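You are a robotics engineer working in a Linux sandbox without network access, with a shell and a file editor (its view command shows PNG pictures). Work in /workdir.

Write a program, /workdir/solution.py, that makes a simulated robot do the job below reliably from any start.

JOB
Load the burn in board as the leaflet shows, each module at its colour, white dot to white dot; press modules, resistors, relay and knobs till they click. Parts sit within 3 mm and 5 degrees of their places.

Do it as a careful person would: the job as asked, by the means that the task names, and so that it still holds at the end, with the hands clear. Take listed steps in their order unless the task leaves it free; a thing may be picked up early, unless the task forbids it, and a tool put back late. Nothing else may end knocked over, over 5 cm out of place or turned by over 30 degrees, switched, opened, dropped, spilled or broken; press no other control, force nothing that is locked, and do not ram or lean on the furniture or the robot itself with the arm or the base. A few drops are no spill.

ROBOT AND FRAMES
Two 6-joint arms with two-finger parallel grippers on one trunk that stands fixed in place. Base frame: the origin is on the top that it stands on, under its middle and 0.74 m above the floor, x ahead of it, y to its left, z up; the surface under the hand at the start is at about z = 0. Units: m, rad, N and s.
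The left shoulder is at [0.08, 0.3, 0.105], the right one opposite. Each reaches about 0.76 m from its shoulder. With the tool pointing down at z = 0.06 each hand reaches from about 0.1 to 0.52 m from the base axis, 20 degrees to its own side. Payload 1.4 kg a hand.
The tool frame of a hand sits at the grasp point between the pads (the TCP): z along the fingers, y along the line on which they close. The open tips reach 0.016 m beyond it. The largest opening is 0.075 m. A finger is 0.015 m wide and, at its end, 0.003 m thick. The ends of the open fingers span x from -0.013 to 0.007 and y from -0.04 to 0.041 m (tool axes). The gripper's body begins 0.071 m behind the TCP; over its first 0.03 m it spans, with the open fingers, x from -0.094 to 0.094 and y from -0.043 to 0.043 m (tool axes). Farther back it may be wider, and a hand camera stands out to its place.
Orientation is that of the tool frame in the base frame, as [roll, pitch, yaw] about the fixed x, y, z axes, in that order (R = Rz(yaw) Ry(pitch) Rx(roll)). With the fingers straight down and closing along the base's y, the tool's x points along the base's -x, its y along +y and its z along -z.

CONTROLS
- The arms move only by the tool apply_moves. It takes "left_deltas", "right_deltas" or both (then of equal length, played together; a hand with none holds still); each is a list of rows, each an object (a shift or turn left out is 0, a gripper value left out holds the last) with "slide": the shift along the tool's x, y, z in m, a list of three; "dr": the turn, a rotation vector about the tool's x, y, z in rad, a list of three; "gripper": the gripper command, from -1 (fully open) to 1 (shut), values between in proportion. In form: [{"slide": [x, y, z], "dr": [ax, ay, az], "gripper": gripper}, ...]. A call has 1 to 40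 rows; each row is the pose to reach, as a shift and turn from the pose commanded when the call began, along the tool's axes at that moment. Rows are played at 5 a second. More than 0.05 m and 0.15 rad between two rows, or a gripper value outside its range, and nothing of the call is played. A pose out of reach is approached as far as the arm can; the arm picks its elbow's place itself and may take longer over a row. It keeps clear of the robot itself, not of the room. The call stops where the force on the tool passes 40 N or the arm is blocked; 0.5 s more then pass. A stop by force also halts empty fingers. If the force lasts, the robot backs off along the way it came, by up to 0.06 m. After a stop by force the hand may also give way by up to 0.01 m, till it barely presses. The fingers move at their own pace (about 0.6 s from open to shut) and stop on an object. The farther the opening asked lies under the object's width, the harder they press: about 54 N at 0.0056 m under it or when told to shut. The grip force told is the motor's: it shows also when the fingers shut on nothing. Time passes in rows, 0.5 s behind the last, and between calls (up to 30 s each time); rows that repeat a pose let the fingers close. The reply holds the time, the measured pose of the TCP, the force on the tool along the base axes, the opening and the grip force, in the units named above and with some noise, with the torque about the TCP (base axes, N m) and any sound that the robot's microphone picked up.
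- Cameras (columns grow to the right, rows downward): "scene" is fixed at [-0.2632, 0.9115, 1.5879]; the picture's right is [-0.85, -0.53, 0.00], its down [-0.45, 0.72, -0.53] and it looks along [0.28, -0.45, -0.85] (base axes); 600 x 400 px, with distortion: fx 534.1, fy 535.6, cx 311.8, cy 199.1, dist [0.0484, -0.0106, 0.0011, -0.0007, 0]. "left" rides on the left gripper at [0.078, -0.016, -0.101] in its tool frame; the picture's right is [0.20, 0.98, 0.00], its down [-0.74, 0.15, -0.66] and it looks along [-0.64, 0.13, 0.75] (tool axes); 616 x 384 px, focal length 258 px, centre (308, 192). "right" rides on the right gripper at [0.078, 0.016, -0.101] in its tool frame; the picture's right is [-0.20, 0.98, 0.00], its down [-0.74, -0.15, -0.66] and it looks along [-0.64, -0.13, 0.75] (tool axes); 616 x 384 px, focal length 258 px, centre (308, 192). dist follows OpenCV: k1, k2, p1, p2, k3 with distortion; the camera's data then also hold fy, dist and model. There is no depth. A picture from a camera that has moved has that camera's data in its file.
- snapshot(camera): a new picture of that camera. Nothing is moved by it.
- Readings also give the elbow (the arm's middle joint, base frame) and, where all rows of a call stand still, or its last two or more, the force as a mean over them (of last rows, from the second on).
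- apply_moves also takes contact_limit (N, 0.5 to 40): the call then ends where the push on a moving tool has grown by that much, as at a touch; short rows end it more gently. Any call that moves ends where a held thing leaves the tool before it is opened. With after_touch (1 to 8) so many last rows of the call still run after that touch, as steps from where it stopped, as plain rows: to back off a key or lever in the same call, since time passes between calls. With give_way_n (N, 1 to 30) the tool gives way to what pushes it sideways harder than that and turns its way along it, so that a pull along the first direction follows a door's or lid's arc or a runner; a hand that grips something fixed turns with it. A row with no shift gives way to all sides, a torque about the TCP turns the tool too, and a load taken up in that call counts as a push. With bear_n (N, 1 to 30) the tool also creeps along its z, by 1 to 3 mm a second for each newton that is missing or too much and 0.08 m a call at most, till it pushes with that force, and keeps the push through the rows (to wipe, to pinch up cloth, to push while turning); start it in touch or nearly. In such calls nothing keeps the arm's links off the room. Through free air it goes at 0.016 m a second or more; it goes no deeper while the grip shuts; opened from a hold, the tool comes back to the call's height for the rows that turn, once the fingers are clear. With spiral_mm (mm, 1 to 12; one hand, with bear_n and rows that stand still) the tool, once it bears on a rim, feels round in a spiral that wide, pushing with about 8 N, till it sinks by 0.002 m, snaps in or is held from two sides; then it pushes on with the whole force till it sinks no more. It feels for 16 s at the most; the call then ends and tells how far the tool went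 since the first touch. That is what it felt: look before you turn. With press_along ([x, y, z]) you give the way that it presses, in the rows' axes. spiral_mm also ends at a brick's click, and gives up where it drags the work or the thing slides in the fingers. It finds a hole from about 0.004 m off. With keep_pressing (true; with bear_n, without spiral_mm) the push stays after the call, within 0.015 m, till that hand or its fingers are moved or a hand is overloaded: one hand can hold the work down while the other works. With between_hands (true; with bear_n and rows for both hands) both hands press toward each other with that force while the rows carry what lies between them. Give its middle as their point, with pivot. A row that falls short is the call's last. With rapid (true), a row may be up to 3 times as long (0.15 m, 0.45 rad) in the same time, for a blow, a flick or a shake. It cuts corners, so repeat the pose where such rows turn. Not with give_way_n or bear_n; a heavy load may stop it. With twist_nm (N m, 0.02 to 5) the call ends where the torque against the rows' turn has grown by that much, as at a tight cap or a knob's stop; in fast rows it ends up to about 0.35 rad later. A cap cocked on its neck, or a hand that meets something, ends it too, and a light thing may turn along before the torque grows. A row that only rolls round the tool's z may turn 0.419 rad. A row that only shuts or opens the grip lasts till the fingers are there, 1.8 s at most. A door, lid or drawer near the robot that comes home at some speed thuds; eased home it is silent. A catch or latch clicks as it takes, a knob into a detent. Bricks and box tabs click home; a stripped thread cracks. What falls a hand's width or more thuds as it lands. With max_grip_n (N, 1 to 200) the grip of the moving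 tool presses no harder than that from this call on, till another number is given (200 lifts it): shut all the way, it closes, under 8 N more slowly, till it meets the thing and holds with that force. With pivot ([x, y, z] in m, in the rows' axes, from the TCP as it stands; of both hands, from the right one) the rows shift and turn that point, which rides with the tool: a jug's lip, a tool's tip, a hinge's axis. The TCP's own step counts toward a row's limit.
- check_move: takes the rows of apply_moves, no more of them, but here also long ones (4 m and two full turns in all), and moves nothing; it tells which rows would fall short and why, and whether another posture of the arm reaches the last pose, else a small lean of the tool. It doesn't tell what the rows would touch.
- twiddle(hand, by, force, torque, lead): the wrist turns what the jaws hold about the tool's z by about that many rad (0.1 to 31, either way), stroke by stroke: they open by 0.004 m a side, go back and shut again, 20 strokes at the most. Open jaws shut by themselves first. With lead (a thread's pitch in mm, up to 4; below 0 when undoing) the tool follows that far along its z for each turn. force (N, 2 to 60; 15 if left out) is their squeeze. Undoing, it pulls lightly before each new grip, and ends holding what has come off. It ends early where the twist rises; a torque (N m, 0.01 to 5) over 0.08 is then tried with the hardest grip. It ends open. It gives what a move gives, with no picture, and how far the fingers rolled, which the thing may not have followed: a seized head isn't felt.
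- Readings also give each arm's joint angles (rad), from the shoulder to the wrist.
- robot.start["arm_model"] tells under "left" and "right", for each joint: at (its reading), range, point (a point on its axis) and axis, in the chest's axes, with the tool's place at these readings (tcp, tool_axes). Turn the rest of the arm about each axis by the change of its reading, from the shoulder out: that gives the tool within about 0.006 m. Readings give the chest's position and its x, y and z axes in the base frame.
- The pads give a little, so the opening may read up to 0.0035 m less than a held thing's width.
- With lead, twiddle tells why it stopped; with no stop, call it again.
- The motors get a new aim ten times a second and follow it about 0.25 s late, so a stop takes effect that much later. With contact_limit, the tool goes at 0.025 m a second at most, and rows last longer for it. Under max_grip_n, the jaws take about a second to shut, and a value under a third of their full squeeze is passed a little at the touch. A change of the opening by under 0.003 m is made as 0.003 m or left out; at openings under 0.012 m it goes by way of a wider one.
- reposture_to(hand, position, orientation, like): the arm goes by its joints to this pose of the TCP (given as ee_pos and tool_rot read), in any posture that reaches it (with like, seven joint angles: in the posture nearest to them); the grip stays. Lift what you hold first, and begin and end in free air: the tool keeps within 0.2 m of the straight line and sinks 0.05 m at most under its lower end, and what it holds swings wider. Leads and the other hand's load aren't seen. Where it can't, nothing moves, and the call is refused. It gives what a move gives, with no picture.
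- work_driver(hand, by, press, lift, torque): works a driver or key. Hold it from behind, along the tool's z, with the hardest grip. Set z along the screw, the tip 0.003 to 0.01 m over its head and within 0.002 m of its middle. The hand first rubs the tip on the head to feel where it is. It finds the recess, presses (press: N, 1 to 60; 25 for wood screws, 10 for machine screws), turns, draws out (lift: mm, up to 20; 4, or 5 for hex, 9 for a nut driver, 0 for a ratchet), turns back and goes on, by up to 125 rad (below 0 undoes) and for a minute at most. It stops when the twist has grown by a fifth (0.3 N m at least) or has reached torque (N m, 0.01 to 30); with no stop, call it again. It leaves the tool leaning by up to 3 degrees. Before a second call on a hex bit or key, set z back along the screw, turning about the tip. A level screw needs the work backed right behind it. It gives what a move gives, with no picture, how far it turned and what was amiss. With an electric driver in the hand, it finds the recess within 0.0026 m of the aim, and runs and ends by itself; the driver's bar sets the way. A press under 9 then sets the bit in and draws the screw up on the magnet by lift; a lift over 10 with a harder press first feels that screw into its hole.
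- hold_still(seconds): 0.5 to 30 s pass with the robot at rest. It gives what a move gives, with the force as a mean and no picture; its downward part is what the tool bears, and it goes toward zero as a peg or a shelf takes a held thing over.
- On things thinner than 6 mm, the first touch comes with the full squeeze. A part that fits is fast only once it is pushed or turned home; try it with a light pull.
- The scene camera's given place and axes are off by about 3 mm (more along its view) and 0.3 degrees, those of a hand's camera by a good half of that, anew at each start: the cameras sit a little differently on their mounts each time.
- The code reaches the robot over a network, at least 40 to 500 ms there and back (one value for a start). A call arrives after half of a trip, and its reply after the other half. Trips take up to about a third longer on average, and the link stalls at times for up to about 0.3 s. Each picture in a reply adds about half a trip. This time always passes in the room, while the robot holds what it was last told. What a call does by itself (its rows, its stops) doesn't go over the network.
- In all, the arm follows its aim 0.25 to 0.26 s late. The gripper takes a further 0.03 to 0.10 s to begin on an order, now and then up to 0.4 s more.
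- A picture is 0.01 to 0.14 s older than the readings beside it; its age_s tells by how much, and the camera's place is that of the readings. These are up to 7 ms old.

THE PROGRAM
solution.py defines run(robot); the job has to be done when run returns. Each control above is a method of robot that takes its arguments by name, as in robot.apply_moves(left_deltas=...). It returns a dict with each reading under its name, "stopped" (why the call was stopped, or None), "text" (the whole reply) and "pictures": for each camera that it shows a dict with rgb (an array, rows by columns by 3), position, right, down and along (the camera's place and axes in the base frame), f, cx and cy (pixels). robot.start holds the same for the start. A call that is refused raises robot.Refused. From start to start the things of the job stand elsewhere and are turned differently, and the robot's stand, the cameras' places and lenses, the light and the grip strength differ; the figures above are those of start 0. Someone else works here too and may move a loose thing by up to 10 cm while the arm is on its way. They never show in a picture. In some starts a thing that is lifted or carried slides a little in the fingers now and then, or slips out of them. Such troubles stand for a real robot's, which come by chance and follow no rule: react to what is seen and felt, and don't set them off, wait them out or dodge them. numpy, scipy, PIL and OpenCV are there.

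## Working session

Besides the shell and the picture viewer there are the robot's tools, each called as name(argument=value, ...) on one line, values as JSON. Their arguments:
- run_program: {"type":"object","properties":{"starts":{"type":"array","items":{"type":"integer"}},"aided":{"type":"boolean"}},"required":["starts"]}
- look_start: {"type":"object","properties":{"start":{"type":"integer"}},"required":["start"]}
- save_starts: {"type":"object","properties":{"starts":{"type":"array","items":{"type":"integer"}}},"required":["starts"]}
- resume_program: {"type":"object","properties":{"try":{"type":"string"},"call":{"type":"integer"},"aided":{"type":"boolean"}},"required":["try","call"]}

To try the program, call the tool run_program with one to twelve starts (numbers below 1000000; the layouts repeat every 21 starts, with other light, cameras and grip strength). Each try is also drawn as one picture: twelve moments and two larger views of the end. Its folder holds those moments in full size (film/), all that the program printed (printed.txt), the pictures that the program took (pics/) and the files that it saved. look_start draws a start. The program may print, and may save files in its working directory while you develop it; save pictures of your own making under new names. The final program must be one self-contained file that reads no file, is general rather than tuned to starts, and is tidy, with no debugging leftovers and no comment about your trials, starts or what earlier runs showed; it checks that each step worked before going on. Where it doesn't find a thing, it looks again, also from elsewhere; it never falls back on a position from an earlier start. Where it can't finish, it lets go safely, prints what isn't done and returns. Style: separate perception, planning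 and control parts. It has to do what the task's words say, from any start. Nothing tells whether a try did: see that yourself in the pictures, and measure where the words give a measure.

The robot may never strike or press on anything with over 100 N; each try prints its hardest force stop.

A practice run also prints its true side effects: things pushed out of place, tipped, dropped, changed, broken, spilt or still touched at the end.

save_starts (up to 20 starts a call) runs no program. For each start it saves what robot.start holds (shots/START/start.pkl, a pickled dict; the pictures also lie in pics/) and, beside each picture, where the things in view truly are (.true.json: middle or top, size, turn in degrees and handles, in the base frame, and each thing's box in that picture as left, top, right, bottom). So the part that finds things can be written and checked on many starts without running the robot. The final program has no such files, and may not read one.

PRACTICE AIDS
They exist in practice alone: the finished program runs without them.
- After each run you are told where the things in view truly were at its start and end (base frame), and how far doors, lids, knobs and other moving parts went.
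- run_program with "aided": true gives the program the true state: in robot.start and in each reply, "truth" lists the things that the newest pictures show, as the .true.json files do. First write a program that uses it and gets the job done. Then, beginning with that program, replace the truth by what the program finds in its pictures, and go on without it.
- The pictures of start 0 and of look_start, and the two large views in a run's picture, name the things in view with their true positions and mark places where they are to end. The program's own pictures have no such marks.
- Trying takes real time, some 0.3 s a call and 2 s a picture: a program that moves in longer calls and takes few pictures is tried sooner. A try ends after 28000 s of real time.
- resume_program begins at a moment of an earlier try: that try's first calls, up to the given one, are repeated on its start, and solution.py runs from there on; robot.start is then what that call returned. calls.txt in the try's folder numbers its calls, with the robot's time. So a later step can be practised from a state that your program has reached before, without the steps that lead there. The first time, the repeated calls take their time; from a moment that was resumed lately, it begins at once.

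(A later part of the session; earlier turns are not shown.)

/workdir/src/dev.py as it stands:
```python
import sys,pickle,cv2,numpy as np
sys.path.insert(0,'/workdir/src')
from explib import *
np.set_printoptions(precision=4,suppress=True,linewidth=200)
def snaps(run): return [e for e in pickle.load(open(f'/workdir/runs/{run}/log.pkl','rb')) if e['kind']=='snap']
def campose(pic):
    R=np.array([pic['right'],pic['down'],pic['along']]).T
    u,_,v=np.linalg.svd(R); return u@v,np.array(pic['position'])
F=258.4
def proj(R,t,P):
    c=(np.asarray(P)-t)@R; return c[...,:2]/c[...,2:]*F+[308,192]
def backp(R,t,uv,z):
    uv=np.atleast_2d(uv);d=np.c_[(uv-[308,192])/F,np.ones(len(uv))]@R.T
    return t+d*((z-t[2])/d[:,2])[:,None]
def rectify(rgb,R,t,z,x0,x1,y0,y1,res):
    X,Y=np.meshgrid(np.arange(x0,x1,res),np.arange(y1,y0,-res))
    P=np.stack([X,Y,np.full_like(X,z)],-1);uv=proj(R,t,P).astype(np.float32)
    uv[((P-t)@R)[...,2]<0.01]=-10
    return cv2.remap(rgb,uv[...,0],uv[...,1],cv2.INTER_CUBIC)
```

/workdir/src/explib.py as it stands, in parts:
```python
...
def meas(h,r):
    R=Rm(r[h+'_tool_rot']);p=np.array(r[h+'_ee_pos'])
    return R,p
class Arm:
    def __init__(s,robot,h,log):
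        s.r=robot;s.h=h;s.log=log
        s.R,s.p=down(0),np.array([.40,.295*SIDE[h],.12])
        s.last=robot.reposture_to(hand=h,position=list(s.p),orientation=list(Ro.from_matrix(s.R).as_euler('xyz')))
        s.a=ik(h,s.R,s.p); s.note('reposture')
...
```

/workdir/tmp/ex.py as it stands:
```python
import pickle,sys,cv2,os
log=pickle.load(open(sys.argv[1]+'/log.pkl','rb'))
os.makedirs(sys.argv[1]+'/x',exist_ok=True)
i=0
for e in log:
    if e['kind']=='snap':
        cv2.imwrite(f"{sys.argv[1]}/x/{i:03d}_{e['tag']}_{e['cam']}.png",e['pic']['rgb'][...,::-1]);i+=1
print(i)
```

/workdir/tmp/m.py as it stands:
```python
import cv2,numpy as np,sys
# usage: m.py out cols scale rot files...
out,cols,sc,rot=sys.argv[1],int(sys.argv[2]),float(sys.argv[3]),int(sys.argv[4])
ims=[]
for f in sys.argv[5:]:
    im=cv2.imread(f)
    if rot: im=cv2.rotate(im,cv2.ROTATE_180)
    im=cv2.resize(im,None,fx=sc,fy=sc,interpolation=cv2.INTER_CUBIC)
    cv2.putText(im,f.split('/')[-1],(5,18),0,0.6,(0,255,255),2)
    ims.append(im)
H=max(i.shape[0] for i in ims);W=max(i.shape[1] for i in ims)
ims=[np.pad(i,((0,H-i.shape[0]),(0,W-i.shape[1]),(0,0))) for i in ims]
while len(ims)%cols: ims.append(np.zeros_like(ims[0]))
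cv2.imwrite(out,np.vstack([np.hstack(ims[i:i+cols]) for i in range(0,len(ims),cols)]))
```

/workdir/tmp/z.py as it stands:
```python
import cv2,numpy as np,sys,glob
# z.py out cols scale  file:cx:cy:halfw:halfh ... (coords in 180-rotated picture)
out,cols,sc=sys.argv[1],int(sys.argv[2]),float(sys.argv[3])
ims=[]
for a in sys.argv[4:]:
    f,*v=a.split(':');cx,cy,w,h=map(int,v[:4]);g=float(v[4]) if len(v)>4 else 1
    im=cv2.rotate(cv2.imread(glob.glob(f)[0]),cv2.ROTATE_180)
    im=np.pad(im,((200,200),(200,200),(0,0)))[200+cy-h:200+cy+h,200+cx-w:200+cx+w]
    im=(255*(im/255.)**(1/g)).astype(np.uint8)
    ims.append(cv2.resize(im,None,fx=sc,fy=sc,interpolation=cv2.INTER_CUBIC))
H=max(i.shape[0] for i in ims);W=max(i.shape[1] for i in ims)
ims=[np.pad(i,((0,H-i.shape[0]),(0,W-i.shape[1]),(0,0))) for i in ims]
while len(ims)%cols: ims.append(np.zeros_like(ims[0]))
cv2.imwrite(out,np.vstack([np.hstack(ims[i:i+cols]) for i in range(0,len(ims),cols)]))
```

View /workdir/tmp/a.png

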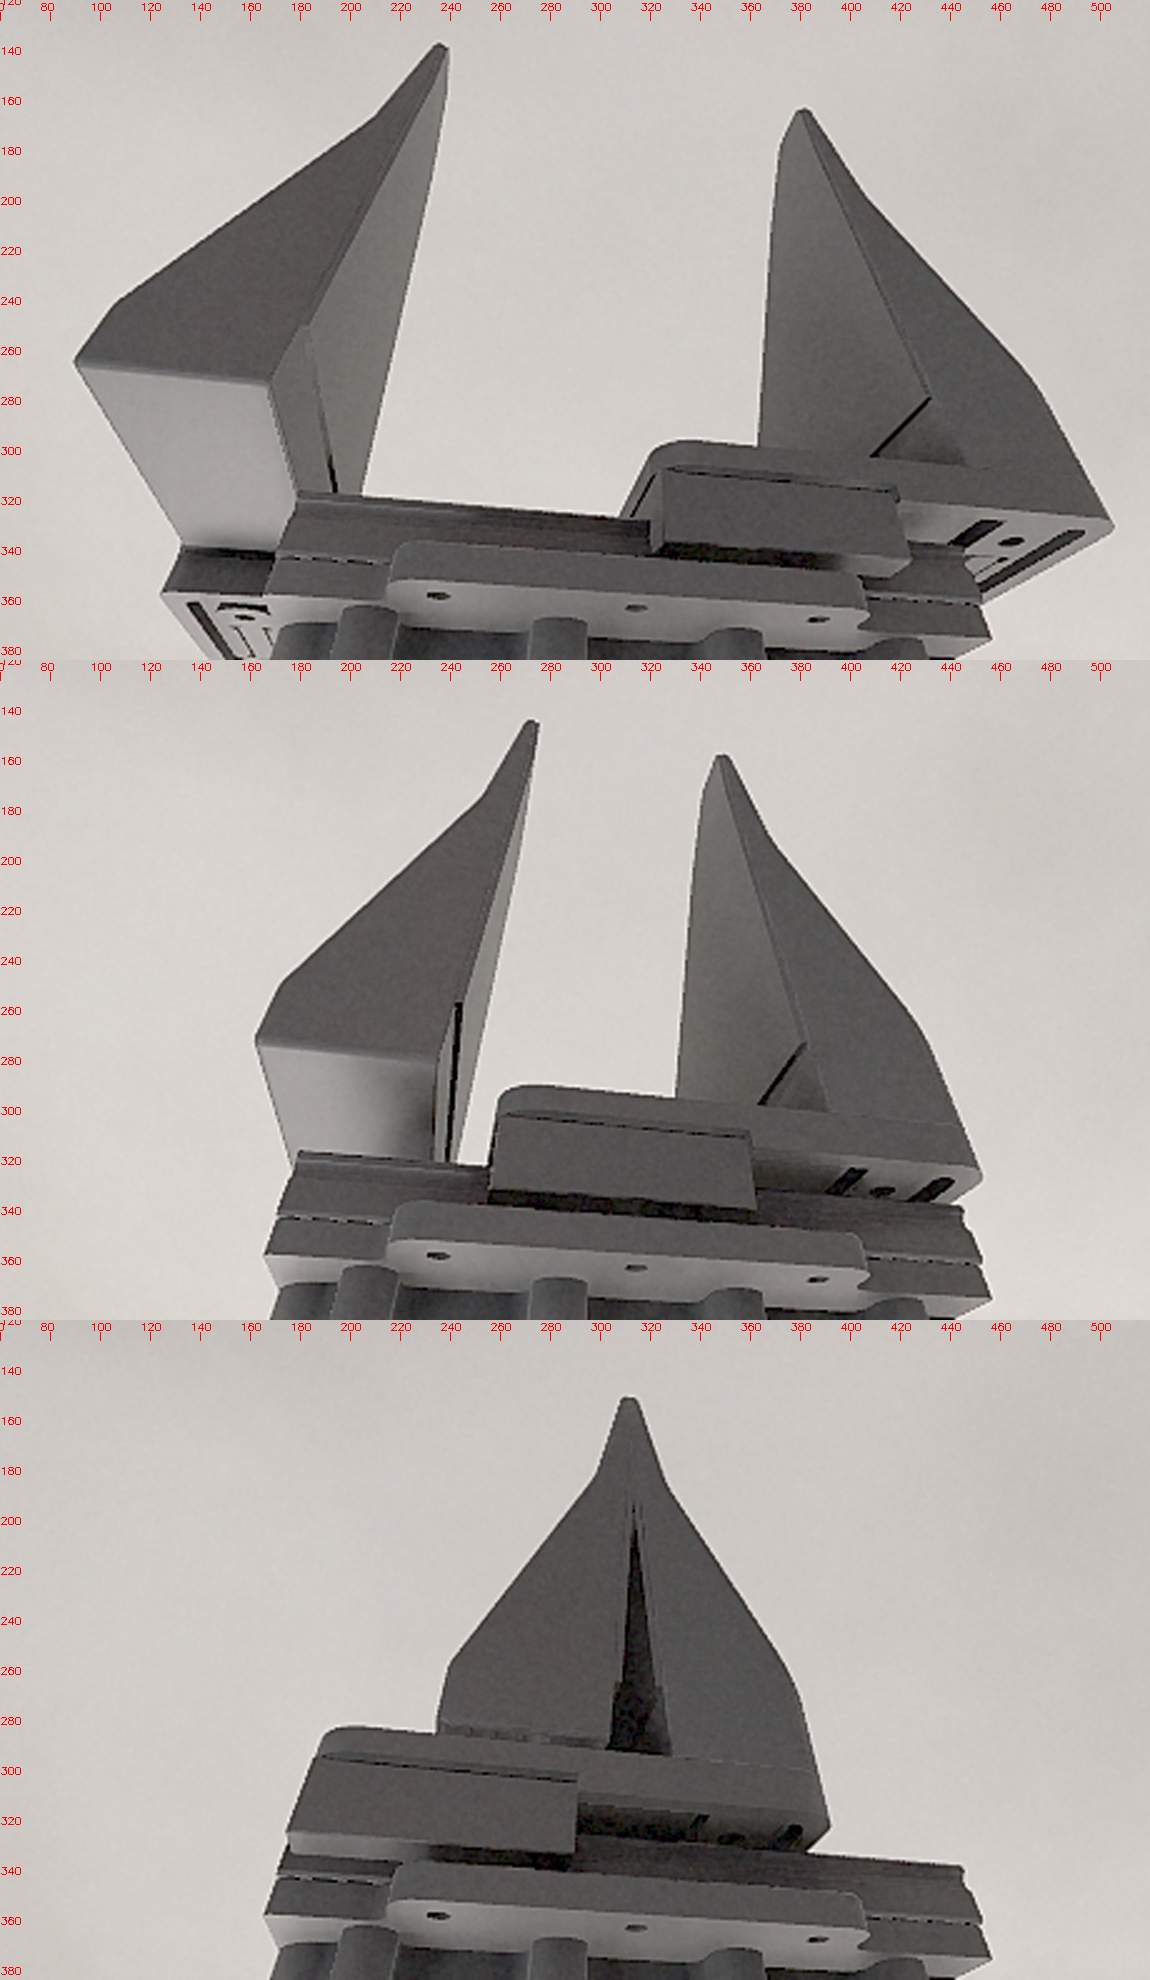

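```bash
cd /workdir; cat > tmp/a.py <<'E'
import sys; sys.path.insert(0,'src')
from dev import *
from scipy.optimize import least_squares
S=snaps('005_start9')
def mount(e):
    R,t=campose(e['pic']);Rt,pt=meas(e['h'],e['r']);return Rt.T@R,Rt.T@(t-pt)
for e in S[:10:3]: print(*mount(e))
R,t=mount(S[0])
z=lambda p:np.array([(p[0]+.5)/2.5+60,(p[1]+.5)/2.5+120])
op=[.075,.0379,0]
for s,n,pts in [(-1,'tip',[(440,44),(532,60),(626,78)]),(-1,'knee',[(374,118),(484,134),(597,153)]),(-1,'A',[(115,304),(281,324),(451,342)]),(-1,'knuckle',[(75,361),(256,381)]),(-1,'intop',[(268,380),(434,402)]),(-1,'padtop',[(305,325),(458,341)]),
  (1,'tip',[(804,109),(723,95),(633,79)]),(1,'tipback',[(781,146),(703,132)]),(1,'knee',[(866,196),(775,180),(668,166)]),(1,'A',[(1036,381),(922,366),(796,355)]),(1,'corner',[(1114,525),(983,517),(831,506)]),(1,'padtop',[(931,397),(806,382)]),(1,'slider',[(662,468),(500,452),(322,436)])]:
    f=lambda x:np.concatenate([proj(R,t,x+[0,s*o/2,0])-z(p) for o,p in zip(op,pts)])
    r=least_squares(f,np.zeros(3));print(s,n,r.x*1e3,np.abs(r.fun).max())
E
python3 tmp/a.py
```

```text
[[ 0.2062 -0.7369 -0.6437]
 [ 0.9785  0.1557  0.1351]
 [ 0.0006 -0.6578  0.7532]] [ 0.0775 -0.0167 -0.1007]
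[[ 0.2059 -0.7372 -0.6435]
 [ 0.9786  0.1556  0.1348]
 [ 0.0008 -0.6575  0.7535]] [ 0.0775 -0.0166 -0.1009]
[[-0.1997 -0.7395 -0.6429]
 [ 0.9798 -0.1512 -0.1305]
 [-0.0007 -0.656   0.7547]] [ 0.0768  0.0157 -0.1016]
[[-0.2001 -0.7387 -0.6437]
 [ 0.9798 -0.1503 -0.1321]
 [ 0.0009 -0.6571  0.7538]] [ 0.077   0.0159 -0.1016]
-1 tip [ 7.9943 -0.8468 12.7101] 0.4863455934793137
-1 knee [  7.9164  -6.2367 -13.3176] 0.7693362258983143
-1 A [  8.2376 -23.2297 -54.8187] 1.5509234963602978
-1 knuckle [  6.0021 -24.2387 -61.1025] 0.10101901221526077
-1 intop [  5.2437  -4.7065 -60.6809] 0.8277521423202643
-1 padtop [  5.3488  -3.4855 -52.5885] 0.4780808218629886
1 tip [ 7.6957  0.9769 13.2996] 0.5321913650910801
1 tipback [-4.1158  0.6559 15.4532] 0.11005251719382159
1 knee [  8.2513   6.8977 -13.4574] 1.2775528470965014
1 A [  6.8517  23.4792 -48.6256] 1.2131669871143913
1 corner [  6.6985  23.5463 -68.8774] 1.687262655586494
1 padtop [  6.1498   5.2359 -52.7993] 0.016094562438979665
1 slider [  6.3342 -34.1935 -66.669 ] 0.3732664210964458
```

```bash
cd /workdir
cat > src/p1_geometry.py <<'E'
"""Loads the burn in board as its leaflet shows.

The order is the leaflet's: resistors, relay, back row of modules, front row, heat sinks, knobs.
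The file has four parts: geometry and models, perception, planning, control.
"""
import itertools
from dataclasses import dataclass, field

import cv2
import numpy as np
from scipy.optimize import least_squares
from scipy.spatial import ConvexHull
from scipy.spatial.transform import Rotation

MM = 1e-3
DEG = np.pi / 180
HANDS = ("left", "right")
SIDE = {"left": 1, "right": -1}
UP = np.array([0.0, 0.0, 1.0])


# ======================================================================================
# Geometry: rigid poses as 4 x 4 matrices
# ======================================================================================

def pose(rotation=None, position=(0, 0, 0)):
    T = np.eye(4)
    if rotation is not None:
        T[:3, :3] = rotation
    T[:3, 3] = position
    return T


def shift(x=0.0, y=0.0, z=0.0):
    return pose(None, (x, y, z))


def rot_x(a):
    c, s = np.cos(a), np.sin(a)
    return np.array([[1, 0, 0, 0], [0, c, -s, 0], [0, s, c, 0], [0, 0, 0, 1.0]])


def rot_y(a):
    c, s = np.cos(a), np.sin(a)
    return np.array([[c, 0, s, 0], [0, 1, 0, 0], [-s, 0, c, 0], [0, 0, 0, 1.0]])


def rot_z(a):
    c, s = np.cos(a), np.sin(a)
    return np.array([[c, -s, 0, 0], [s, c, 0, 0], [0, 0, 1, 0], [0, 0, 0, 1.0]])


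def inverse(T):
    return pose(T[:3, :3].T, -T[:3, :3].T @ T[:3, 3])


def apply(T, points):
    return np.asarray(points) @ T[:3, :3].T + T[:3, 3]


def from_vector(v):
    """Pose from a shift and a rotation vector."""
    return pose(cv2.Rodrigues(np.asarray(v[3:6], float))[0], v[:3])


def to_vector(T):
    return np.r_[T[:3, 3], Rotation.from_matrix(T[:3, :3]).as_rotvec()]


def between(A, B, share):
    """The pose that lies this share of the way from A to B."""
    return A @ from_vector(to_vector(inverse(A) @ B) * share)


def gap(A, B):
    """Distance and angle between two poses."""
    v = to_vector(inverse(A) @ B)
    return np.linalg.norm(v[:3]), np.linalg.norm(v[3:])


def unit(v):
    v = np.asarray(v, float)
    return v / np.maximum(np.linalg.norm(v, axis=-1, keepdims=True), 1e-12)


def heading(v):
    return np.arctan2(v[1], v[0])


def levelled(T):
    """The same pose, tipped until its most upright axis is plumb."""
    k = np.argmax(np.abs(T[2, :3]))
    axis = T[:3, k] * np.sign(T[2, k])
    turn = unit(np.cross(axis, UP)) * np.arccos(np.clip(axis[2], -1, 1))
    return pose(cv2.Rodrigues(turn)[0] @ T[:3, :3], T[:3, 3])


class Shape:
    """A thing's convex solids, which hide and block, and its edges, which show in pictures.

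    An edge sample holds a point, a tangent, the normals of the two faces that meet there, the way
    out of the marked area, the sign of the step in brightness that way (0 if unknown) and flags.
    """

    PLANES = 10

    def __init__(self, spacing=2 * MM):
        self.spacing = spacing
        self.hulls = []
        self.planes = np.zeros((0, self.PLANES, 4))
        self.edges = np.zeros((0, 18))

    def solid(self, corners):
        corners = np.asarray(corners, float)
        planes = np.unique(ConvexHull(corners).equations.round(6), axis=0)
        planes = planes[np.arange(self.PLANES) % len(planes)]
        self.hulls.append(corners)
        self.planes = np.concatenate([self.planes, planes[None]])

    def line(self, a, b, n1, n2=None, out=None, step=0, tag=0, smooth=False, count=None):
        a, b = np.asarray(a, float), np.asarray(b, float)
        n2 = n1 if n2 is None else n2
        out = unit(np.add(n1, n2)) if out is None else out
        count = count or max(1, int(np.linalg.norm(b - a) / self.spacing))
        points = a + np.outer((np.arange(count) + 0.5) / count, b - a)
        rest = np.r_[unit(b - a), n1, n2, out, step, tag, smooth]
        self.edges = np.vstack([self.edges, np.hstack([points, np.tile(rest, (count, 1))])])

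    def prism(self, outline, z0, z1, tag=0, foot=True, smooth=False, edges=True):
        """An upright prism on a counter-clockwise outline."""
        outline = np.asarray(outline, float)
        coarse = outline[::max(1, len(outline) // 8)]
        self.solid([(x, y, z) for x, y in coarse for z in (z0, z1)])
        if not edges:
            return
        following = np.roll(outline, -1, axis=0)
        normals = unit([(b[1] - a[1], a[0] - b[0], 0) for a, b in zip(outline, following)])
        for k, (a, b) in enumerate(zip(outline, following)):
            self.line((*a, z1), (*b, z1), normals[k], UP, tag=tag)
            if foot:
                self.line((*a, z0), (*b, z0), normals[k], -UP, tag=tag)
            self.line((*a, z0), (*a, z1), normals[k], normals[k - 1], tag=tag, smooth=smooth)

    def box(self, x0, x1, y0, y1, z0, z1, **options):
        self.prism([(x0, y0), (x1, y0), (x1, y1), (x0, y1)], z0, z1, **options)

    def cylinder(self, x, y, radius, z0, z1, **options):
        self.prism(circle(x, y, radius, 24), z0, z1, smooth=True, **options)

    def mark(self, outline, z, step, tag=0):
        """A flat mark that faces up; step is -1 if it is brighter than what lies around it."""
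        outline = np.asarray(outline, float)
        for a, b in zip(outline, np.roll(outline, -1, axis=0)):
            self.line((*a, z), (*b, z), UP, out=unit((b[1] - a[1], a[0] - b[0], 0)), step=step, tag=tag)


def circle(x, y, radius, count):
    angles = np.arange(count) * 2 * np.pi / count
    radius = radius * 2 / (1 + np.cos(np.pi / count))
    return np.c_[x + radius * np.cos(angles), y + radius * np.sin(angles)]


def rectangle(x, y, width, depth):
    return np.array([(-1, -1), (1, -1), (1, 1), (-1, 1)]) * (width / 2, depth / 2) + (x, y)


def moved_planes(planes, T):
    normals = planes[..., :3] @ T[:3, :3].T
    return np.concatenate([normals, planes[..., 3:] - normals @ T[:3, 3:]], axis=-1)


def hidden(points, eye, planes, skin=0.3 * MM):
    """Which points a convex solid hides from the eye."""
    result = np.zeros(len(points), bool)
    for solid in planes:
        at_point = points @ solid[:, :3].T + solid[:, 3] + skin
        at_eye = solid[:, :3] @ eye + solid[:, 3] + skin
        near = np.flatnonzero(~(at_point[:, at_eye > 0] > 0).any(1))
        at_point = at_point[near]
        crossing = at_point / (at_point - at_eye + 1e-12)
        enter = np.where(at_point > 0, crossing, 0).max(1, initial=0)
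        leave = np.where(at_eye > 0, crossing, 1).min(1, initial=1)
        result[near[enter < leave]] = True
    return result

E
cat > src/p3_vision.py <<'E'

# ======================================================================================
# Perception
# ======================================================================================

class View:
    """A picture with its camera, its colour maps and the solids of the hand that took it."""

    def __init__(self, picture, camera=None, own_solids=None):
        self.rgb = cv2.GaussianBlur(picture["rgb"].astype(np.float32), (0, 0), 0.6)
        self.focal = np.array([picture["f"], picture.get("fy", picture["f"])])
        self.centre = np.array([picture["cx"], picture["cy"]]) - 0.5
        self.size = np.array(self.rgb.shape[1::-1])
        self.camera = camera_pose(picture) if camera is None else camera
        self.own_solids = np.zeros((0, Shape.PLANES, 4)) if own_solids is None else own_solids
        self.maps = {}

    def pixels(self, local):
        return local[..., :2] / np.maximum(local[..., 2:], 1e-3) * self.focal + self.centre

    def project(self, points):
        return self.pixels(apply(inverse(self.camera), points))

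    def on_plane(self, pixels, height):
        """Where the rays through these pixels meet a level plane."""
        flat = (np.atleast_2d(pixels) - self.centre) / self.focal
        rays = np.c_[flat, np.ones(len(flat))] @ self.camera[:3, :3].T
        eye = self.camera[:3, 3]
        return eye + rays * ((height - eye[2]) / np.minimum(rays[:, 2], -1e-3))[:, None]

    def open_to(self, local, border=4):
        """Which points, given in the camera's frame, are in the picture and not behind the hand."""
        uv = self.pixels(local)
        inside = (local[:, 2] > 0.02) & (uv > border).all(1) & (uv < self.size - border).all(1)
        inside[inside] = ~hidden(local[inside], np.zeros(3), self.own_solids, -0.8 * MM)
        return inside

    def sees(self, points, border=4):
        return self.open_to(apply(inverse(self.camera), np.atleast_2d(points)), border)

    def colour(self, name):
        if name not in self.maps:
            self.maps[name] = COLOUR_MAPS[name](self).astype(np.float32)
        return self.maps[name]


def camera_pose(picture):
    u, _, v = np.linalg.svd(np.array([picture["right"], picture["down"], picture["along"]], float).T)
    return pose(u @ v, picture["position"])


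def sample(image, uv):
    """Bilinear samples of an image at an array of pixel positions."""
    flat = uv.reshape(-1, 2).astype(np.float32)
    padded = np.resize(flat, (len(flat) // 1000 + 1, 1000, 2)) if len(flat) else np.zeros((1, 1, 2), np.float32)
    values = cv2.remap(image, padded, None, cv2.INTER_LINEAR, borderMode=cv2.BORDER_REPLICATE)
    return values.reshape(-1, *image.shape[2:])[:len(flat)].reshape(*uv.shape[:-1], *image.shape[2:])


def ramp(x, low, high):
    return np.clip((x - low) / (high - low), 0, 1)


def visible_edges(view, shape, T, blockers=None):
    """The edge samples that show when the shape stands at T in the camera's frame."""
    edges = shape.edges
    eye = inverse(T)[:3, 3]
    sight = unit(eye - edges[:, :3])
    first, second = (edges[:, 6:9] * sight).sum(1), (edges[:, 9:12] * sight).sum(1)
    shown = np.where(edges[:, 17] > 0, first * second < 0, np.maximum(first, second) > 0.12)
    edges = edges[shown]
    edges = edges[view.open_to(apply(T, edges[:, :3]))]
    edges = edges[~hidden(edges[:, :3], eye, shape.planes)]
    if blockers is not None and len(blockers):
        edges = edges[~hidden(apply(T, edges[:, :3]), np.zeros(3), blockers, -0.3 * MM)]
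    return edges


def edge_normals(view, edges, T):
    """Pixel positions of edge samples and their outward normals in the picture."""
    local = apply(T, edges[:, :3])
    uv = view.pixels(local)
    along = unit(view.pixels(local + edges[:, 3:6] @ T[:3, :3].T * 1e-4) - uv)
    normal = along[:, ::-1] * (1, -1)
    outward = view.pixels(local + edges[:, 12:15] @ T[:3, :3].T * 1e-4) - uv
    return uv, normal * np.where((normal * outward).sum(1) < 0, -1, 1)[:, None]


def measure_edges(view, edges, T, reach):
    """Seeks each edge across its line; gives the pixel found, the normal and the edge's strength."""
    uv, normal = edge_normals(view, edges, T)
    offsets = np.arange(-reach - 1, reach + 1.1, 0.5)
    across = uv[:, None] + normal[:, None] * offsets[:, None]
    aside = (normal[:, ::-1] * (1, -1))[:, None]
    profile = sum(sample(view.rgb, across + aside * k) for k in (-0.9, 0, 0.9)) / 3
    slope = profile[:, 2:] - profile[:, :-2]
    step = edges[:, 15:16]
    strength = np.where(step == 0, np.linalg.norm(slope, axis=2), np.maximum(slope.sum(2) * step, 0) / 3 ** 0.5)
    before, middle, after = strength[:, :-2], strength[:, 1:-1], strength[:, 2:]
    offsets = offsets[2:-2]
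    peaks = (middle >= before) & (middle > after)
    merit = peaks * np.sqrt(middle) * np.exp(-0.5 * (offsets / (0.7 * reach)) ** 2)
    pick = np.arange(len(uv)), merit.argmax(1)
    bend = np.minimum(before[pick] - 2 * middle[pick] + after[pick], -1e-6)
    offset = offsets[pick[1]] + 0.25 * np.clip((before[pick] - after[pick]) / bend, -1, 1)
    return uv + normal * offset[:, None], normal, middle[pick] * peaks[pick]


def edge_jacobian(view, points, normal, T):
    """How far each edge moves across its line for a small move of the shape in its own frame."""
    local = apply(T, points)
    scaled = normal * view.focal / local[:, 2:]
    pull = np.c_[scaled, -(scaled * local[:, :2]).sum(1) / local[:, 2]] @ T[:3, :3]
    return np.hstack([pull, np.cross(points, pull)])


@dataclass
class Fit:
    pose: np.ndarray
    quality: float
    count: int
    information: np.ndarray


def fit_edges(view, shape, T, prior, blockers=None, reaches=(3, 2, 1.5), anchor=None):
    """Refines a shape's pose in the camera's frame until its edges lie on the picture's.

    prior is the information matrix of the anchor pose, for moves in the shape's own frame.
    """
    anchor = T if anchor is None else anchor
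    edges = visible_edges(view, shape, T, blockers)
    if len(edges) < 12:
        return Fit(T, 0.0, 0, np.zeros((6, 6)))
    for reach in reaches:
        found, normal, strength = measure_edges(view, edges, T, reach)
        trust = ramp(strength, 3, 14)
        for _ in range(4):
            miss = ((found - view.pixels(apply(T, edges[:, :3]))) * normal).sum(1)
            weight = trust / (1 + (miss / (0.3 * reach)) ** 2) ** 2 / (0.8 * reach) ** 2
            J = edge_jacobian(view, edges[:, :3], normal, T)
            information = J.T @ (J * weight[:, None])
            pull = J.T @ (weight * miss) - prior @ to_vector(inverse(anchor) @ T)
            T = T @ from_vector(np.linalg.solve(information + prior, pull))
    agree = trust * np.exp(-0.5 * (miss / 0.6) ** 2)
    return Fit(T, float(agree.mean()), int(agree.sum()), information)


def spread(*sigmas):
    """Information matrix of independent errors."""
    return np.diag(1 / np.square(sigmas))

E
cat > src/dev.py <<'E'
import sys,pickle,cv2,numpy as np,time,glob
sys.path.insert(0,'/workdir/src')
import explib as X
np.set_printoptions(precision=4,suppress=True,linewidth=200)
for _f in sorted(glob.glob('/workdir/src/p[0-9]*.py')): exec(compile(open(_f).read(),_f,'exec'))
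def snaps(run): return [e for e in pickle.load(open(f'/workdir/runs/{run}/log.pkl','rb')) if e['kind']=='snap']
def draw(view,items,sc=2,crop=None,gamma=1):
    im=view.rgb[...,::-1] if not hasattr(view,'raw') else view.raw[...,::-1]
    im=(255*(np.clip(im,0,255)/255.)**(1/gamma)).astype(np.uint8)
    im=cv2.resize(im,None,fx=sc,fy=sc,interpolation=cv2.INTER_CUBIC)
    for it in items:
        shape,T=it[:2];col=it[2] if len(it)>2 else (0,255,255)
        e=visible_edges(view,shape,T,it[3] if len(it)>3 else None)
        for u in view.pixels(apply(T,e[:,:3])):
            cv2.circle(im,tuple(int(x) for x in ((u+.5)*sc-.5)*16),8 if sc<4 else 14,col,-1,cv2.LINE_AA,4)
    if crop is not None:
        x,y,w,h=[int(v*sc) for v in crop];P=int(300*sc);im=np.pad(im,((P,P),(P,P),(0,0)))[max(0,P+y-h):P+y+h,max(0,P+x-w):P+x+w]
    return cv2.rotate(im,cv2.ROTATE_180)
def tile(ims,cols,out):
    ims=list(ims);H=max(i.shape[0] for i in ims);W=max(i.shape[1] for i in ims)
    ims=[np.pad(i,((0,H-i.shape[0]),(0,W-i.shape[1]),(0,0))) for i in ims]
    while len(ims)%cols: ims.append(np.zeros_like(ims[0]))
    cv2.imwrite(out,np.vstack([np.hstack(ims[i:i+cols]) for i in range(0,len(ims),cols)]))
def label(im,t):
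    im=np.ascontiguousarray(im);cv2.putText(im,t,(3,14),0,.45,(0,0,0),3);cv2.putText(im,t,(3,14),0,.45,(255,255,255),1);return im
E
cat > tmp/board0.py <<'E'
import sys; sys.path.insert(0,'/workdir/src')
from dev import *
# board frame: z=0 at PCB top; units mm at pitch 48
k=48/44
P0=dict(pitch=48,yb=16*k,yf=-46.4*k,yr=66*k,rx=104*k,ry=68*k,cx=8.3*k,cp=3.9*k,cw=4.2*k,ch=2*k,zf=3,sw=30.5*k,sd=44*k,sh=8,
 dx=-9.6*k,dy=-27*k,dr=3.5*k,px=5.5*k,pw=19*k,pd=8.8*k,hx=110*k,hy=73.4*k,hr=4.5*k,bx=120.5*k,by1=86*k,by0=-82*k,mx=124*k,my1=87.5*k,my0=-84.5*k,mz=-2,mb=-14,
 s1=82.5*k,s0=-78.7*k,sx=115.5*k,st=2.2*k,rw=32*k,rd=16.5*k,rh=8,rcx=9.2*k,qw=26*k,qd=26*k,qh=8,qcx=6.5*k,postx=99*k,hexr=5.3,hexh=22,pinr=2.5,pinh=36)
def build(p,full=True):
    g=type('P',(),{a:b*MM for a,b in p.items()});s=Shape(4*MM);
    cnt=lambda n:None
    def mark(o,z,step,tag):
        s.spacing=1;s.mark(o,z,step,tag)
    def box(x,y,w,d,z0,z1,tag,n=6,foot=True):
        o=rectangle(x,y,w,d);f=np.roll(o,-1,0);N=unit([(b[1]-a[1],a[0]-b[0],0) for a,b in zip(o,f)])
        for k,(a,b) in enumerate(zip(o,f)):
            s.line((*a,z1),(*b,z1),N[k],UP,tag=tag,count=n)
            if foot: s.line((*a,z0),(*b,z0),N[k],-UP,tag=tag,count=n)
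    def socket(x,y,w,d,h,tag):
        box(x,y,w,d,0,h,tag);t=2.5*MM
        for b in [(x-w/2,x-w/2+t,y-d/2,y+d/2),(x+w/2-t,x+w/2,y-d/2,y+d/2),(x-w/2,x+w/2,y-d/2,y-d/2+t),(x-w/2,x+w/2,y+d/2-t,y+d/2)]:
            if full: s.box(*b,0,h,edges=False)
    for i in range(4):
        x=(i-1.5)*g.pitch
        for y in (g.yb,g.yf):
            for j in range(-4,5):
                for sx in (-1,1): mark(rectangle(x+sx*g.cx,y+j*g.cp,g.cw,g.ch),g.zf,-1,1)
            mark(circle(x+g.dx,y+g.dy,g.dr,12),0,-1,2)
            o=rectangle(x+g.px,y+g.dy,g.pw,g.pd)
            for a,b in zip(o,np.roll(o,-1,0)): s.line((*a,0),(*b,0),UP,out=unit((b[1]-a[1],a[0]-b[0],0)),step=-1,tag=3,count=3)
            socket(x,y,g.sw,g.sd,g.sh,4)
        socket(x,g.yr,g.rw,g.rd,g.rh,5)
        for j in (-.5,.5):
            for sx in (-1,1): mark(rectangle(x+sx*g.rcx,g.yr+j*g.cp,g.cw,g.ch),g.zf,-1,6)
    socket(g.rx,g.ry,g.qw,g.qd,g.qh,7)
    for j in range(-2,3):
        for sx in (-1,1): mark(rectangle(g.rx+sx*g.qcx,g.ry+j*g.cp,g.cw,g.ch),g.zf,-1,8)
    for x,y in ((-g.hx,g.hy),(g.hx,-g.hy),(-g.hx,-g.hy)): mark(circle(x,y,g.hr,12),0,-1,9)
    for y in (g.s0,g.s1):
        for sg in (-1,1): s.line((-g.sx,y+sg*g.st/2,0),(g.sx,y+sg*g.st/2,0),UP,out=(0,sg,0),step=-1,tag=10,count=30)
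    box(0,(g.by0+g.by1)/2,2*g.bx,g.by1-g.by0,0,0,11,20,False)
    box(0,(g.my0+g.my1)/2,2*g.mx,g.my1-g.my0,g.mb,g.mz,12,20)
    for x in (-g.postx,g.postx):
        for y in (g.yb,g.yf):
            o=circle(x,y,g.pinr,24);f=np.roll(o,-1,0);N=unit([(b[1]-a[1],a[0]-b[0],0) for a,b in zip(o,f)])
            for k,(a,b) in enumerate(zip(o,f)):
                if k%2: s.line((*a,g.pinh),(*b,g.pinh),N[k],UP,tag=13,count=1)
                s.line((*a,g.hexh+.002),(*a,g.pinh),N[k],N[k-1],tag=13,smooth=True,count=4)
            o=circle(x,y,g.hexr*.933,6);f=np.roll(o,-1,0);N=unit([(b[1]-a[1],a[0]-b[0],0) for a,b in zip(o,f)])
            for k,(a,b) in enumerate(zip(o,f)):
                s.line((*a,g.hexh),(*b,g.hexh),N[k],UP,tag=14,count=2)
                s.line((*a,0),(*a,g.hexh),N[k],N[k-1],tag=14,smooth=True,count=4)
            if full: s.cylinder(x,y,g.hexr*.8,0,g.hexh,edges=False);s.cylinder(x,y,g.pinr,g.hexh,g.pinh,edges=False)
    if full: s.box(-g.mx,g.mx,g.my0,g.my1,g.mb,g.mz,edges=False)
    return s
def finger_solids(opening):
    s=Shape()
    for sg in (-1,1):
        y=lambda v: sg*(opening/2+v*MM)
        prof=[(15.5,-5,2,0),(-13.5,-24,6.8,0),(-52,-66,24,0),(-70,-92,25,0)]
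        for (z0,x0,t0,_),(z1,x1,t1,_) in zip(prof,prof[1:]):
            s.solid([(x*MM,y(t),z*MM) for z,xb,tt in ((z0,x0,t0),(z1,x1,t1)) for x in (8.3,xb) for t in (0,tt)])
    s.box(-.094,.009,-.075,.075,-.12,-.059,edges=False)
    return s
def mkview(e):
    R,p=X.meas(e['cam'],e['r']);cam=camera_pose(e['pic']);mount=inverse(pose(R,p))@cam
    v=View(e['pic'],own_solids=moved_planes(finger_solids(e['r'][e['cam']+'_opening']+0).planes,inverse(mount)));v.mount=mount;v.raw=e['pic']['rgb']
    v.own_solids[...,3]-=.0015
    return v
if __name__=='__main__':
    S=snaps('004_start0');v=mkview(S[4]);R,t=pickle.load(open('tmp/p4.pkl','rb'));T=inverse(pose(R,t*k))
    t0=time.time();B=build(P0);print(len(B.edges),time.time()-t0)
    f=fit_edges(v,B,T,spread(.01,.01,.01,.1,.1,.1));print(f.quality,f.count,time.time()-t0,v.camera@f.pose)
    cv2.imwrite('tmp/a.png',draw(v,[(B,f.pose)],3,(300,170,200,170)))
    pickle.dump(v.camera@f.pose,open('tmp/b0.pkl','wb'))
E
python3 tmp/board0.py
```

```text
2468 0.04351162910461426
0.6920675271853283 840 0.05646395683288574 [[-0.0347  0.9991  0.0229  0.3457]
 [-0.9994 -0.0345 -0.0074  0.0732]
 [-0.0066 -0.0232  0.9997  0.0204]
 [ 0.      0.      0.      1.    ]]
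```

View /workdir/tmp/a.png

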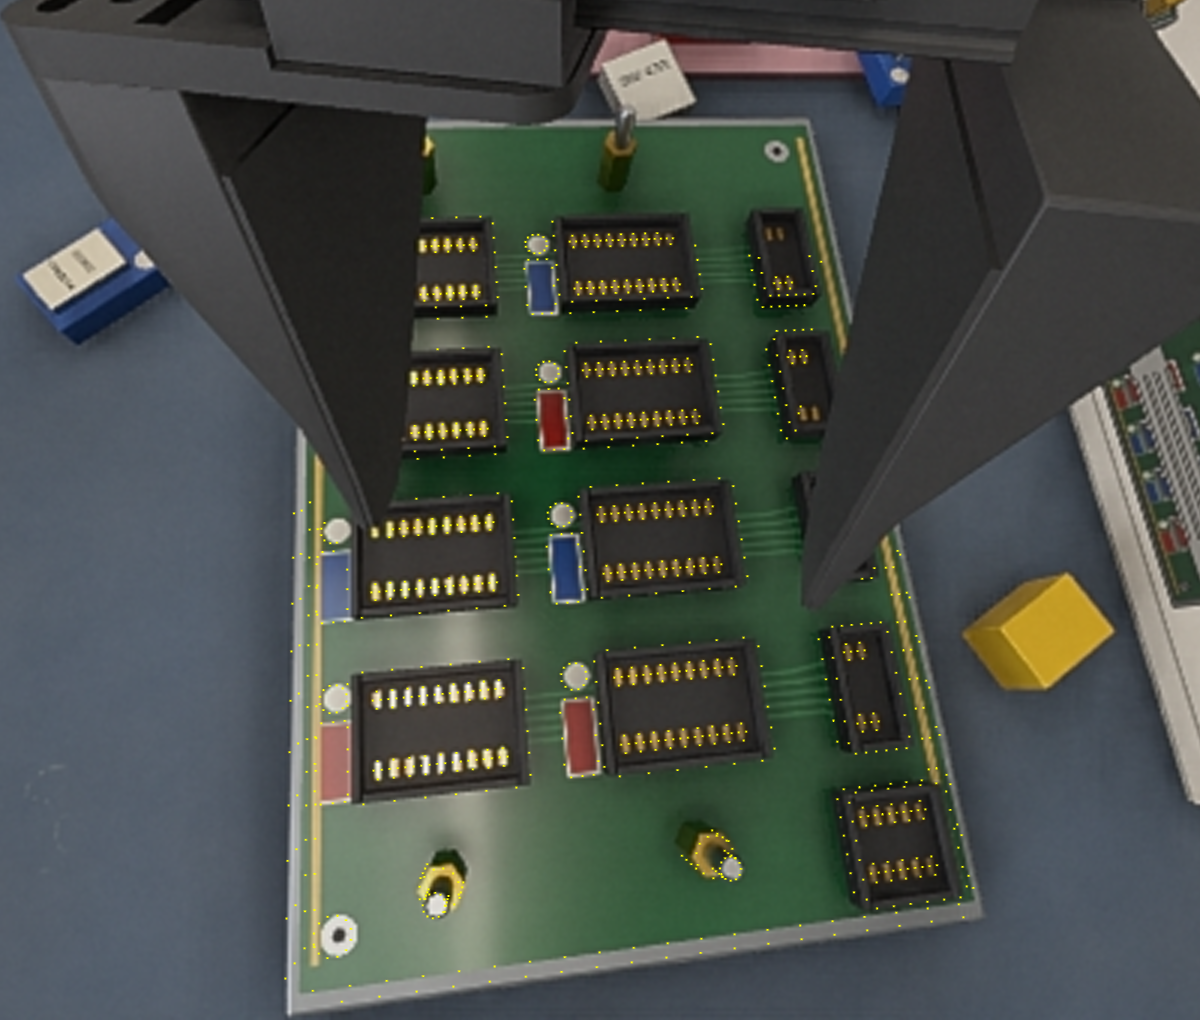

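```bash
cd /workdir; python3 - <<'E'
s=open('src/p1_geometry.py').read()
s=s.replace('''        self.edges = np.zeros((0, 18))
''','''        self.edges = np.zeros((0, 18))
        self.patches = {}
''')
s=s.replace('''

def circle(x''','''
    def paint(self, colour, points, normal, area):
        """Notes that these points of a face have a colour; a negative area says that they lack it."""
        points = np.asarray(points, float)
        rows = np.c_[points, np.broadcast_to(normal, points.shape), np.full(len(points), area)]
        self.patches[colour] = np.vstack([self.patches.get(colour, np.zeros((0, 7))), rows])

    def paint_box(self, colour, low, high, faces="xyz", pitch=3.5 * MM, weight=1.0, spare=None):
        """Paints faces of a box, but not the points for which spare is true."""
        counts = np.maximum(np.round(np.subtract(high, low) / pitch), 1).astype(int)
        steps = np.subtract(high, low) / counts
        ticks = [a + (np.arange(n) + 0.5) * d for a, n, d in zip(low, counts, steps)]
        for axis, sign in itertools.product(range(3), (-1, 1)):
            if "xyz"[axis] in faces or "- +"[sign + 1] + "XYZ"[axis] in faces:
                grid = [[high[k] if sign > 0 else low[k]] if k == axis else ticks[k] for k in range(3)]
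                points = np.array(list(itertools.product(*grid)))
                points = points if spare is None else points[~spare(points)]
                self.paint(colour, points, np.eye(3)[axis] * sign, weight * np.prod(np.delete(steps, axis)))


def circle(x''')
open('src/p1_geometry.py','w').write(s)
s=open('src/p3_vision.py').read()
s=s.replace('''    def colour(self, name):
        if name not in self.maps:
            self.maps[name] = COLOUR_MAPS[name](self).astype(np.float32)
        return self.maps[name]
''','''    def evidence(self, colour, blur=1.0):
        """A map that is 1 where the colour shows, -1 where it does not and 0 where nothing is known."""
        if (colour, blur) not in self.maps:
            signed = (2 * COLOUR_MAPS[colour](self) - 1) * self.free
            self.maps[colour, blur] = cv2.GaussianBlur(signed.astype(np.float32), (0, 0), blur)
        return self.maps[colour, blur]

    def cover(self, corners):
        """Leaves out of the colour maps what lies behind a solid, given by its corners in the camera's frame."""
        outline = cv2.convexHull(self.pixels(corners).astype(np.float32)).round().astype(np.int32)
        cv2.fillConvexPoly(self.free, outline, 0)
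        cv2.polylines(self.free, [outline], True, 0, 3)
''')
s=s.replace('''    def __init__(self, picture, camera=None, own_solids=None):''','''    def __init__(self, picture, camera=None, hand=None, hand_pose=None):''')
s=s.replace('''        self.own_solids = np.zeros((0, Shape.PLANES, 4)) if own_solids is None else own_solids
        self.maps = {}
''','''        self.maps = {}
        self.free = np.pad(np.ones(self.size[::-1] - 2, np.float32), 1)
        self.own_solids = []
        if hand is not None:
            self.own_solids = moved_planes(hand.planes, hand_pose)
            for corners in hand.hulls:
                self.cover(apply(hand_pose, corners))
''')
s+='''
def colour_score(view, shape, poses, blur=1.0):
    """For each pose in the camera's frame: pixels that agree with the shape's colours, less those that don't."""
    turn, place = poses[:, :3, :3].astype(np.float32), poses[:, None, :3, 3].astype(np.float32)
    score, shown = np.zeros(len(poses)), np.zeros(len(poses))
    for colour, patches in shape.patches.items():
        patches = patches.astype(np.float32)
        local = patches[:, :3] @ turn.transpose(0, 2, 1) + place
        facing = np.maximum(-((patches[:, 3:6] @ turn.transpose(0, 2, 1)) * local).sum(2), 0)
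        area = patches[:, 6] * facing * view.focal.prod() / np.maximum(local[..., 2], 0.05) ** 3
        score += (area * sample(view.evidence(colour, blur), view.pixels(local))).sum(1)
        shown += np.abs(area).sum(1)
    return score, shown


def search_pose(view, shape, T, root, rounds=7, count=160, blurs=(2.0, 1.0)):
    """Narrows a cloud of poses round T down to those that match the colours best.

    The columns of root are independent moves, in the shape's frame, of one standard deviation each.
    """
    rng = np.random.default_rng(0)
    size = root.shape[1]
    mean, scatter = np.zeros(size), np.eye(size)
    for k in range(rounds):
        draws = mean + rng.standard_normal((count, size)) @ np.linalg.cholesky(scatter).T
        draws[0] = mean
        moves = draws @ root.T
        poses = np.tile(np.eye(4), (count, 1, 1))
        poses[:, :3, :3], poses[:, :3, 3] = Rotation.from_rotvec(moves[:, 3:]).as_matrix(), moves[:, :3]
        score, shown = colour_score(view, shape, T @ poses, blurs[k * len(blurs) // rounds])
        score = score - 0.004 * np.median(shown) * np.square(draws).sum(1)
        best = draws[np.argsort(-score)[:count // 8]]
        mean = best.mean(0)
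        scatter = 0.85 * np.atleast_2d(np.cov(best.T)) + 0.15 * scatter + 1e-6 * np.eye(size)
    return T @ from_vector(root @ mean)


def adjoint(T):
    """Turns a small move given in T's frame into the same move given in the outer frame."""
    R, (x, y, z) = T[:3, :3], T[:3, 3]
    return np.block([[R, np.array([[0, -z, y], [z, 0, -x], [-y, x, 0]]) @ R], [np.zeros((3, 3)), R]])


def green_map(view):
    r, g, b = cv2.split(view.rgb)
    return ramp((g - np.maximum(r, b)) / (g + 10), 0.02, 0.16)


def bright_map(view):
    return ramp(view.rgb.min(2), 90, 130)


COLOUR_MAPS = {"green": green_map, "bright": bright_map}
'''
open('src/p3_vision.py','w').write(s)
s=open('tmp/board0.py').read()
s=s.replace("own_solids=moved_planes(finger_solids(e['r'][e['cam']+'_opening']+0).planes,inverse(mount)))","hand=finger_solids(e['r'][e['cam']+'_opening']),hand_pose=inverse(mount))")
s=s.replace("    if full: s.box(-g.mx","""    if full:
        pts=np.array([(x,y,0) for x in np.arange(-.1475,.15,.005) for y in np.arange(-.1075,.115,.005)])
        pts=pts[np.random.default_rng(0).random(len(pts))<.4]
        ins=lambda x,y,w,d:(abs(pts[:,0]-x)<w/2)&(abs(pts[:,1]-y)<d/2)
        sock=ins(g.rx,g.ry,g.qw,g.qd);mk=sock&False
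        for i in range(4):
            x=(i-1.5)*g.pitch
            sock|=ins(x,g.yb,g.sw,g.sd)|ins(x,g.yf,g.sw,g.sd)|ins(x,g.yr,g.rw,g.rd)
            for y in (g.yb,g.yf): mk|=ins(x+.001,y+g.dy,.031,.01)
        pcb=ins(0,(g.by0+g.by1)/2,2*g.bx,g.by1-g.by0)
        s.paint('green',pts[pcb&~sock&~mk],UP,62e-6);s.paint('green',pts[sock]+[0,0,.005],UP,-62e-6);s.paint('green',pts[~pcb|mk],UP,-62e-6)
    if full: s.box(-g.mx""")
open('tmp/board0.py','w').write(s)
E
cat > tmp/board1.py <<'E'
import sys; sys.path.insert(0,'/workdir/tmp')
from board0 import *
B=build(P0)
out=[]
for run,T0 in (('004_start0',pose(rot_z(-np.pi/2)[:3,:3],(.35,.06,.02))),('004_start9',pose(rot_z(-np.pi/2)[:3,:3],(.36,-.03,.02))),('005_start9',pose(rot_z(-np.pi/2)[:3,:3],(.36,-.03,.02)))):
  ims=[]
  for i,e in enumerate(snaps(run)):
    if e['tag'] not in('board','side'): continue
    v=mkview(e);T=inverse(v.camera)@T0;t0=time.time()
    root=np.hstack([np.diag([.02,.02,.001,0,0,.06])[:,[0,1,5]],adjoint(inverse(T))@np.diag([.005]*3+[.045]*3)])
    T=search_pose(v,B,T,root,rounds=16,count=300,blurs=(6,3,2,1))
    f=fit_edges(v,B,T,spread(.02,.02,.02,.2,.2,.2),reaches=(4,3,2,1.5,1.5))
    W=v.camera@f.pose
    print(run,i,e['cam'],'%.2f'%f.quality,f.count,W[:3,3],Rotation.from_matrix(W[:3,:3]).as_euler('xyz',degrees=True).round(1),'%.1f'%(time.time()-t0))
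    out.append((run,i,f.pose,f.quality))
pickle.dump(out,open('tmp/b1.pkl','wb'))
E
python3 tmp/board1.py | awk 'NR%2==0'
```

```text
004_start0 1 left 0.20 128 [0.3357 0.1056 0.0192] [  1.5   2.6 -82.9] 0.3
004_start0 3 left 0.14 96 [0.2719 0.0257 0.0173] [ -3.9   0.2 -87.2] 0.3
004_start0 5 left 0.13 52 [0.2518 0.053  0.0133] [ -4.9   0.8 -88.6] 0.3
004_start0 7 left 0.07 7 [0.2301 0.0534 0.0213] [ -6.1  -0.5 -85.4] 0.3
004_start0 9 left 0.19 173 [0.3243 0.0845 0.0194] [  0.8  -0.3 -81.9] 0.3
004_start0 11 left 0.11 80 [ 0.306  -0.03    0.0165] [ -1.6  -4.4 -85.6] 0.3
004_start0 13 left 0.15 67 [0.2773 0.0727 0.0163] [ -2.7   0.7 -92.8] 0.3
004_start0 15 left 0.72 925 [0.3397 0.0738 0.0239] [ -1.6   0.2 -92. ] 0.3
004_start0 24 right 0.46 259 [0.3344 0.0838 0.0332] [  2.7   1.  -86.5] 0.3
004_start0 26 right 0.14 104 [0.2603 0.0486 0.0068] [ -6.   -0.1 -96.2] 0.3
004_start0 28 right 0.76 745 [0.3396 0.0814 0.0339] [  3.1   2.4 -86.7] 0.3
004_start0 30 right 0.74 763 [0.3318 0.0881 0.0277] [ -0.3   1.6 -86.7] 0.3
004_start0 32 right 0.31 225 [0.2728 0.0272 0.026 ] [ -4.8   2.8 -86.4] 0.3
004_start0 34 right 0.12 98 [ 0.3271 -0.0695  0.0056] [  0.6  -6.7 -92.9] 0.3
004_start0 36 right 0.68 511 [0.3389 0.0766 0.0311] [  3.5   2.6 -87. ] 0.3
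004_start0 38 right 0.18 27 [0.2733 0.1015 0.0381] [ -9.7   4.7 -93.8] 0.2
004_start9 1 left 0.17 143 [0.3326 0.0786 0.006 ] [ -2.7   6.9 -92.3] 0.3
004_start9 3 left 0.11 54 [ 0.2891 -0.025   0.0124] [ -2.    1.9 -87.2] 0.3
004_start9 5 left 0.34 404 [ 0.3454 -0.0165  0.0233] [ -0.8   0.8 -88.8] 0.3
004_start9 7 left 0.14 82 [ 0.2874 -0.013   0.0252] [ -3.1  -1.3 -93.2] 0.3
004_start9 9 left 0.11 120 [0.3103 0.0656 0.0111] [ -4.5   1.2 -92.6] 0.3
004_start9 11 left 0.09 29 [ 0.2856 -0.0838  0.0215] [ -1.   -4.5 -93.2] 0.3
004_start9 13 left 0.11 44 [ 0.2796 -0.0425  0.0118] [ -1.9  -0.7 -87.5] 0.3
004_start9 15 left 0.20 19 [ 0.2216 -0.0334  0.04  ] [-10.  -11.6 -94.7] 0.3
004_start9 24 right 0.15 80 [ 0.3824 -0.1292  0.0245] [  3.9  -5.  -85.3] 0.3
004_start9 26 right 0.12 85 [ 0.2532 -0.0075  0.0043] [ -6.3  -0.2 -92.9] 0.3
004_start9 28 right 0.20 144 [ 0.2566 -0.0458  0.0261] [ -5.    0.1 -97.5] 0.3
004_start9 30 right 0.71 838 [ 0.3589 -0.0431  0.034 ] [ -0.6  -5.4 -85.9] 0.3
004_start9 32 right 0.14 68 [ 0.2957 -0.0884  0.017 ] [ -3.1  -4.9 -89. ] 0.3
004_start9 34 right 0.13 73 [ 0.3287 -0.1157  0.0199] [ -3.3  -1.4 -85.2] 0.3
004_start9 36 right 0.29 331 [ 0.3407 -0.0425  0.0277] [ -1.6  -1.  -86.9] 0.3
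004_start9 38 right 0.26 269 [ 0.3402 -0.0361  0.0264] [ -2.5   1.1 -86.2] 0.3
005_start9 11 left 0.35 314 [ 0.3495 -0.0105  0.022 ] [ -0.    0.5 -87. ] 0.3
005_start9 13 left 0.32 265 [ 0.3475 -0.009   0.0225] [ -0.7   0.9 -87.2] 0.3
005_start9 15 left 0.17 177 [ 0.2829 -0.0163  0.0223] [ -3.6   0.2 -90.9] 0.3
005_start9 17 left 0.18 40 [ 0.2837 -0.0852  0.0317] [ -4.1  -4.6 -86.4] 0.3
005_start9 19 left 0.08 3 [ 0.3623 -0.0916  0.0262] [  0.   -3.6 -88.9] 0.3
005_start9 21 left 0.00 0 [ 0.3121 -0.0668  0.0197] [ -3.3  -1.5 -88.1] 0.3
```

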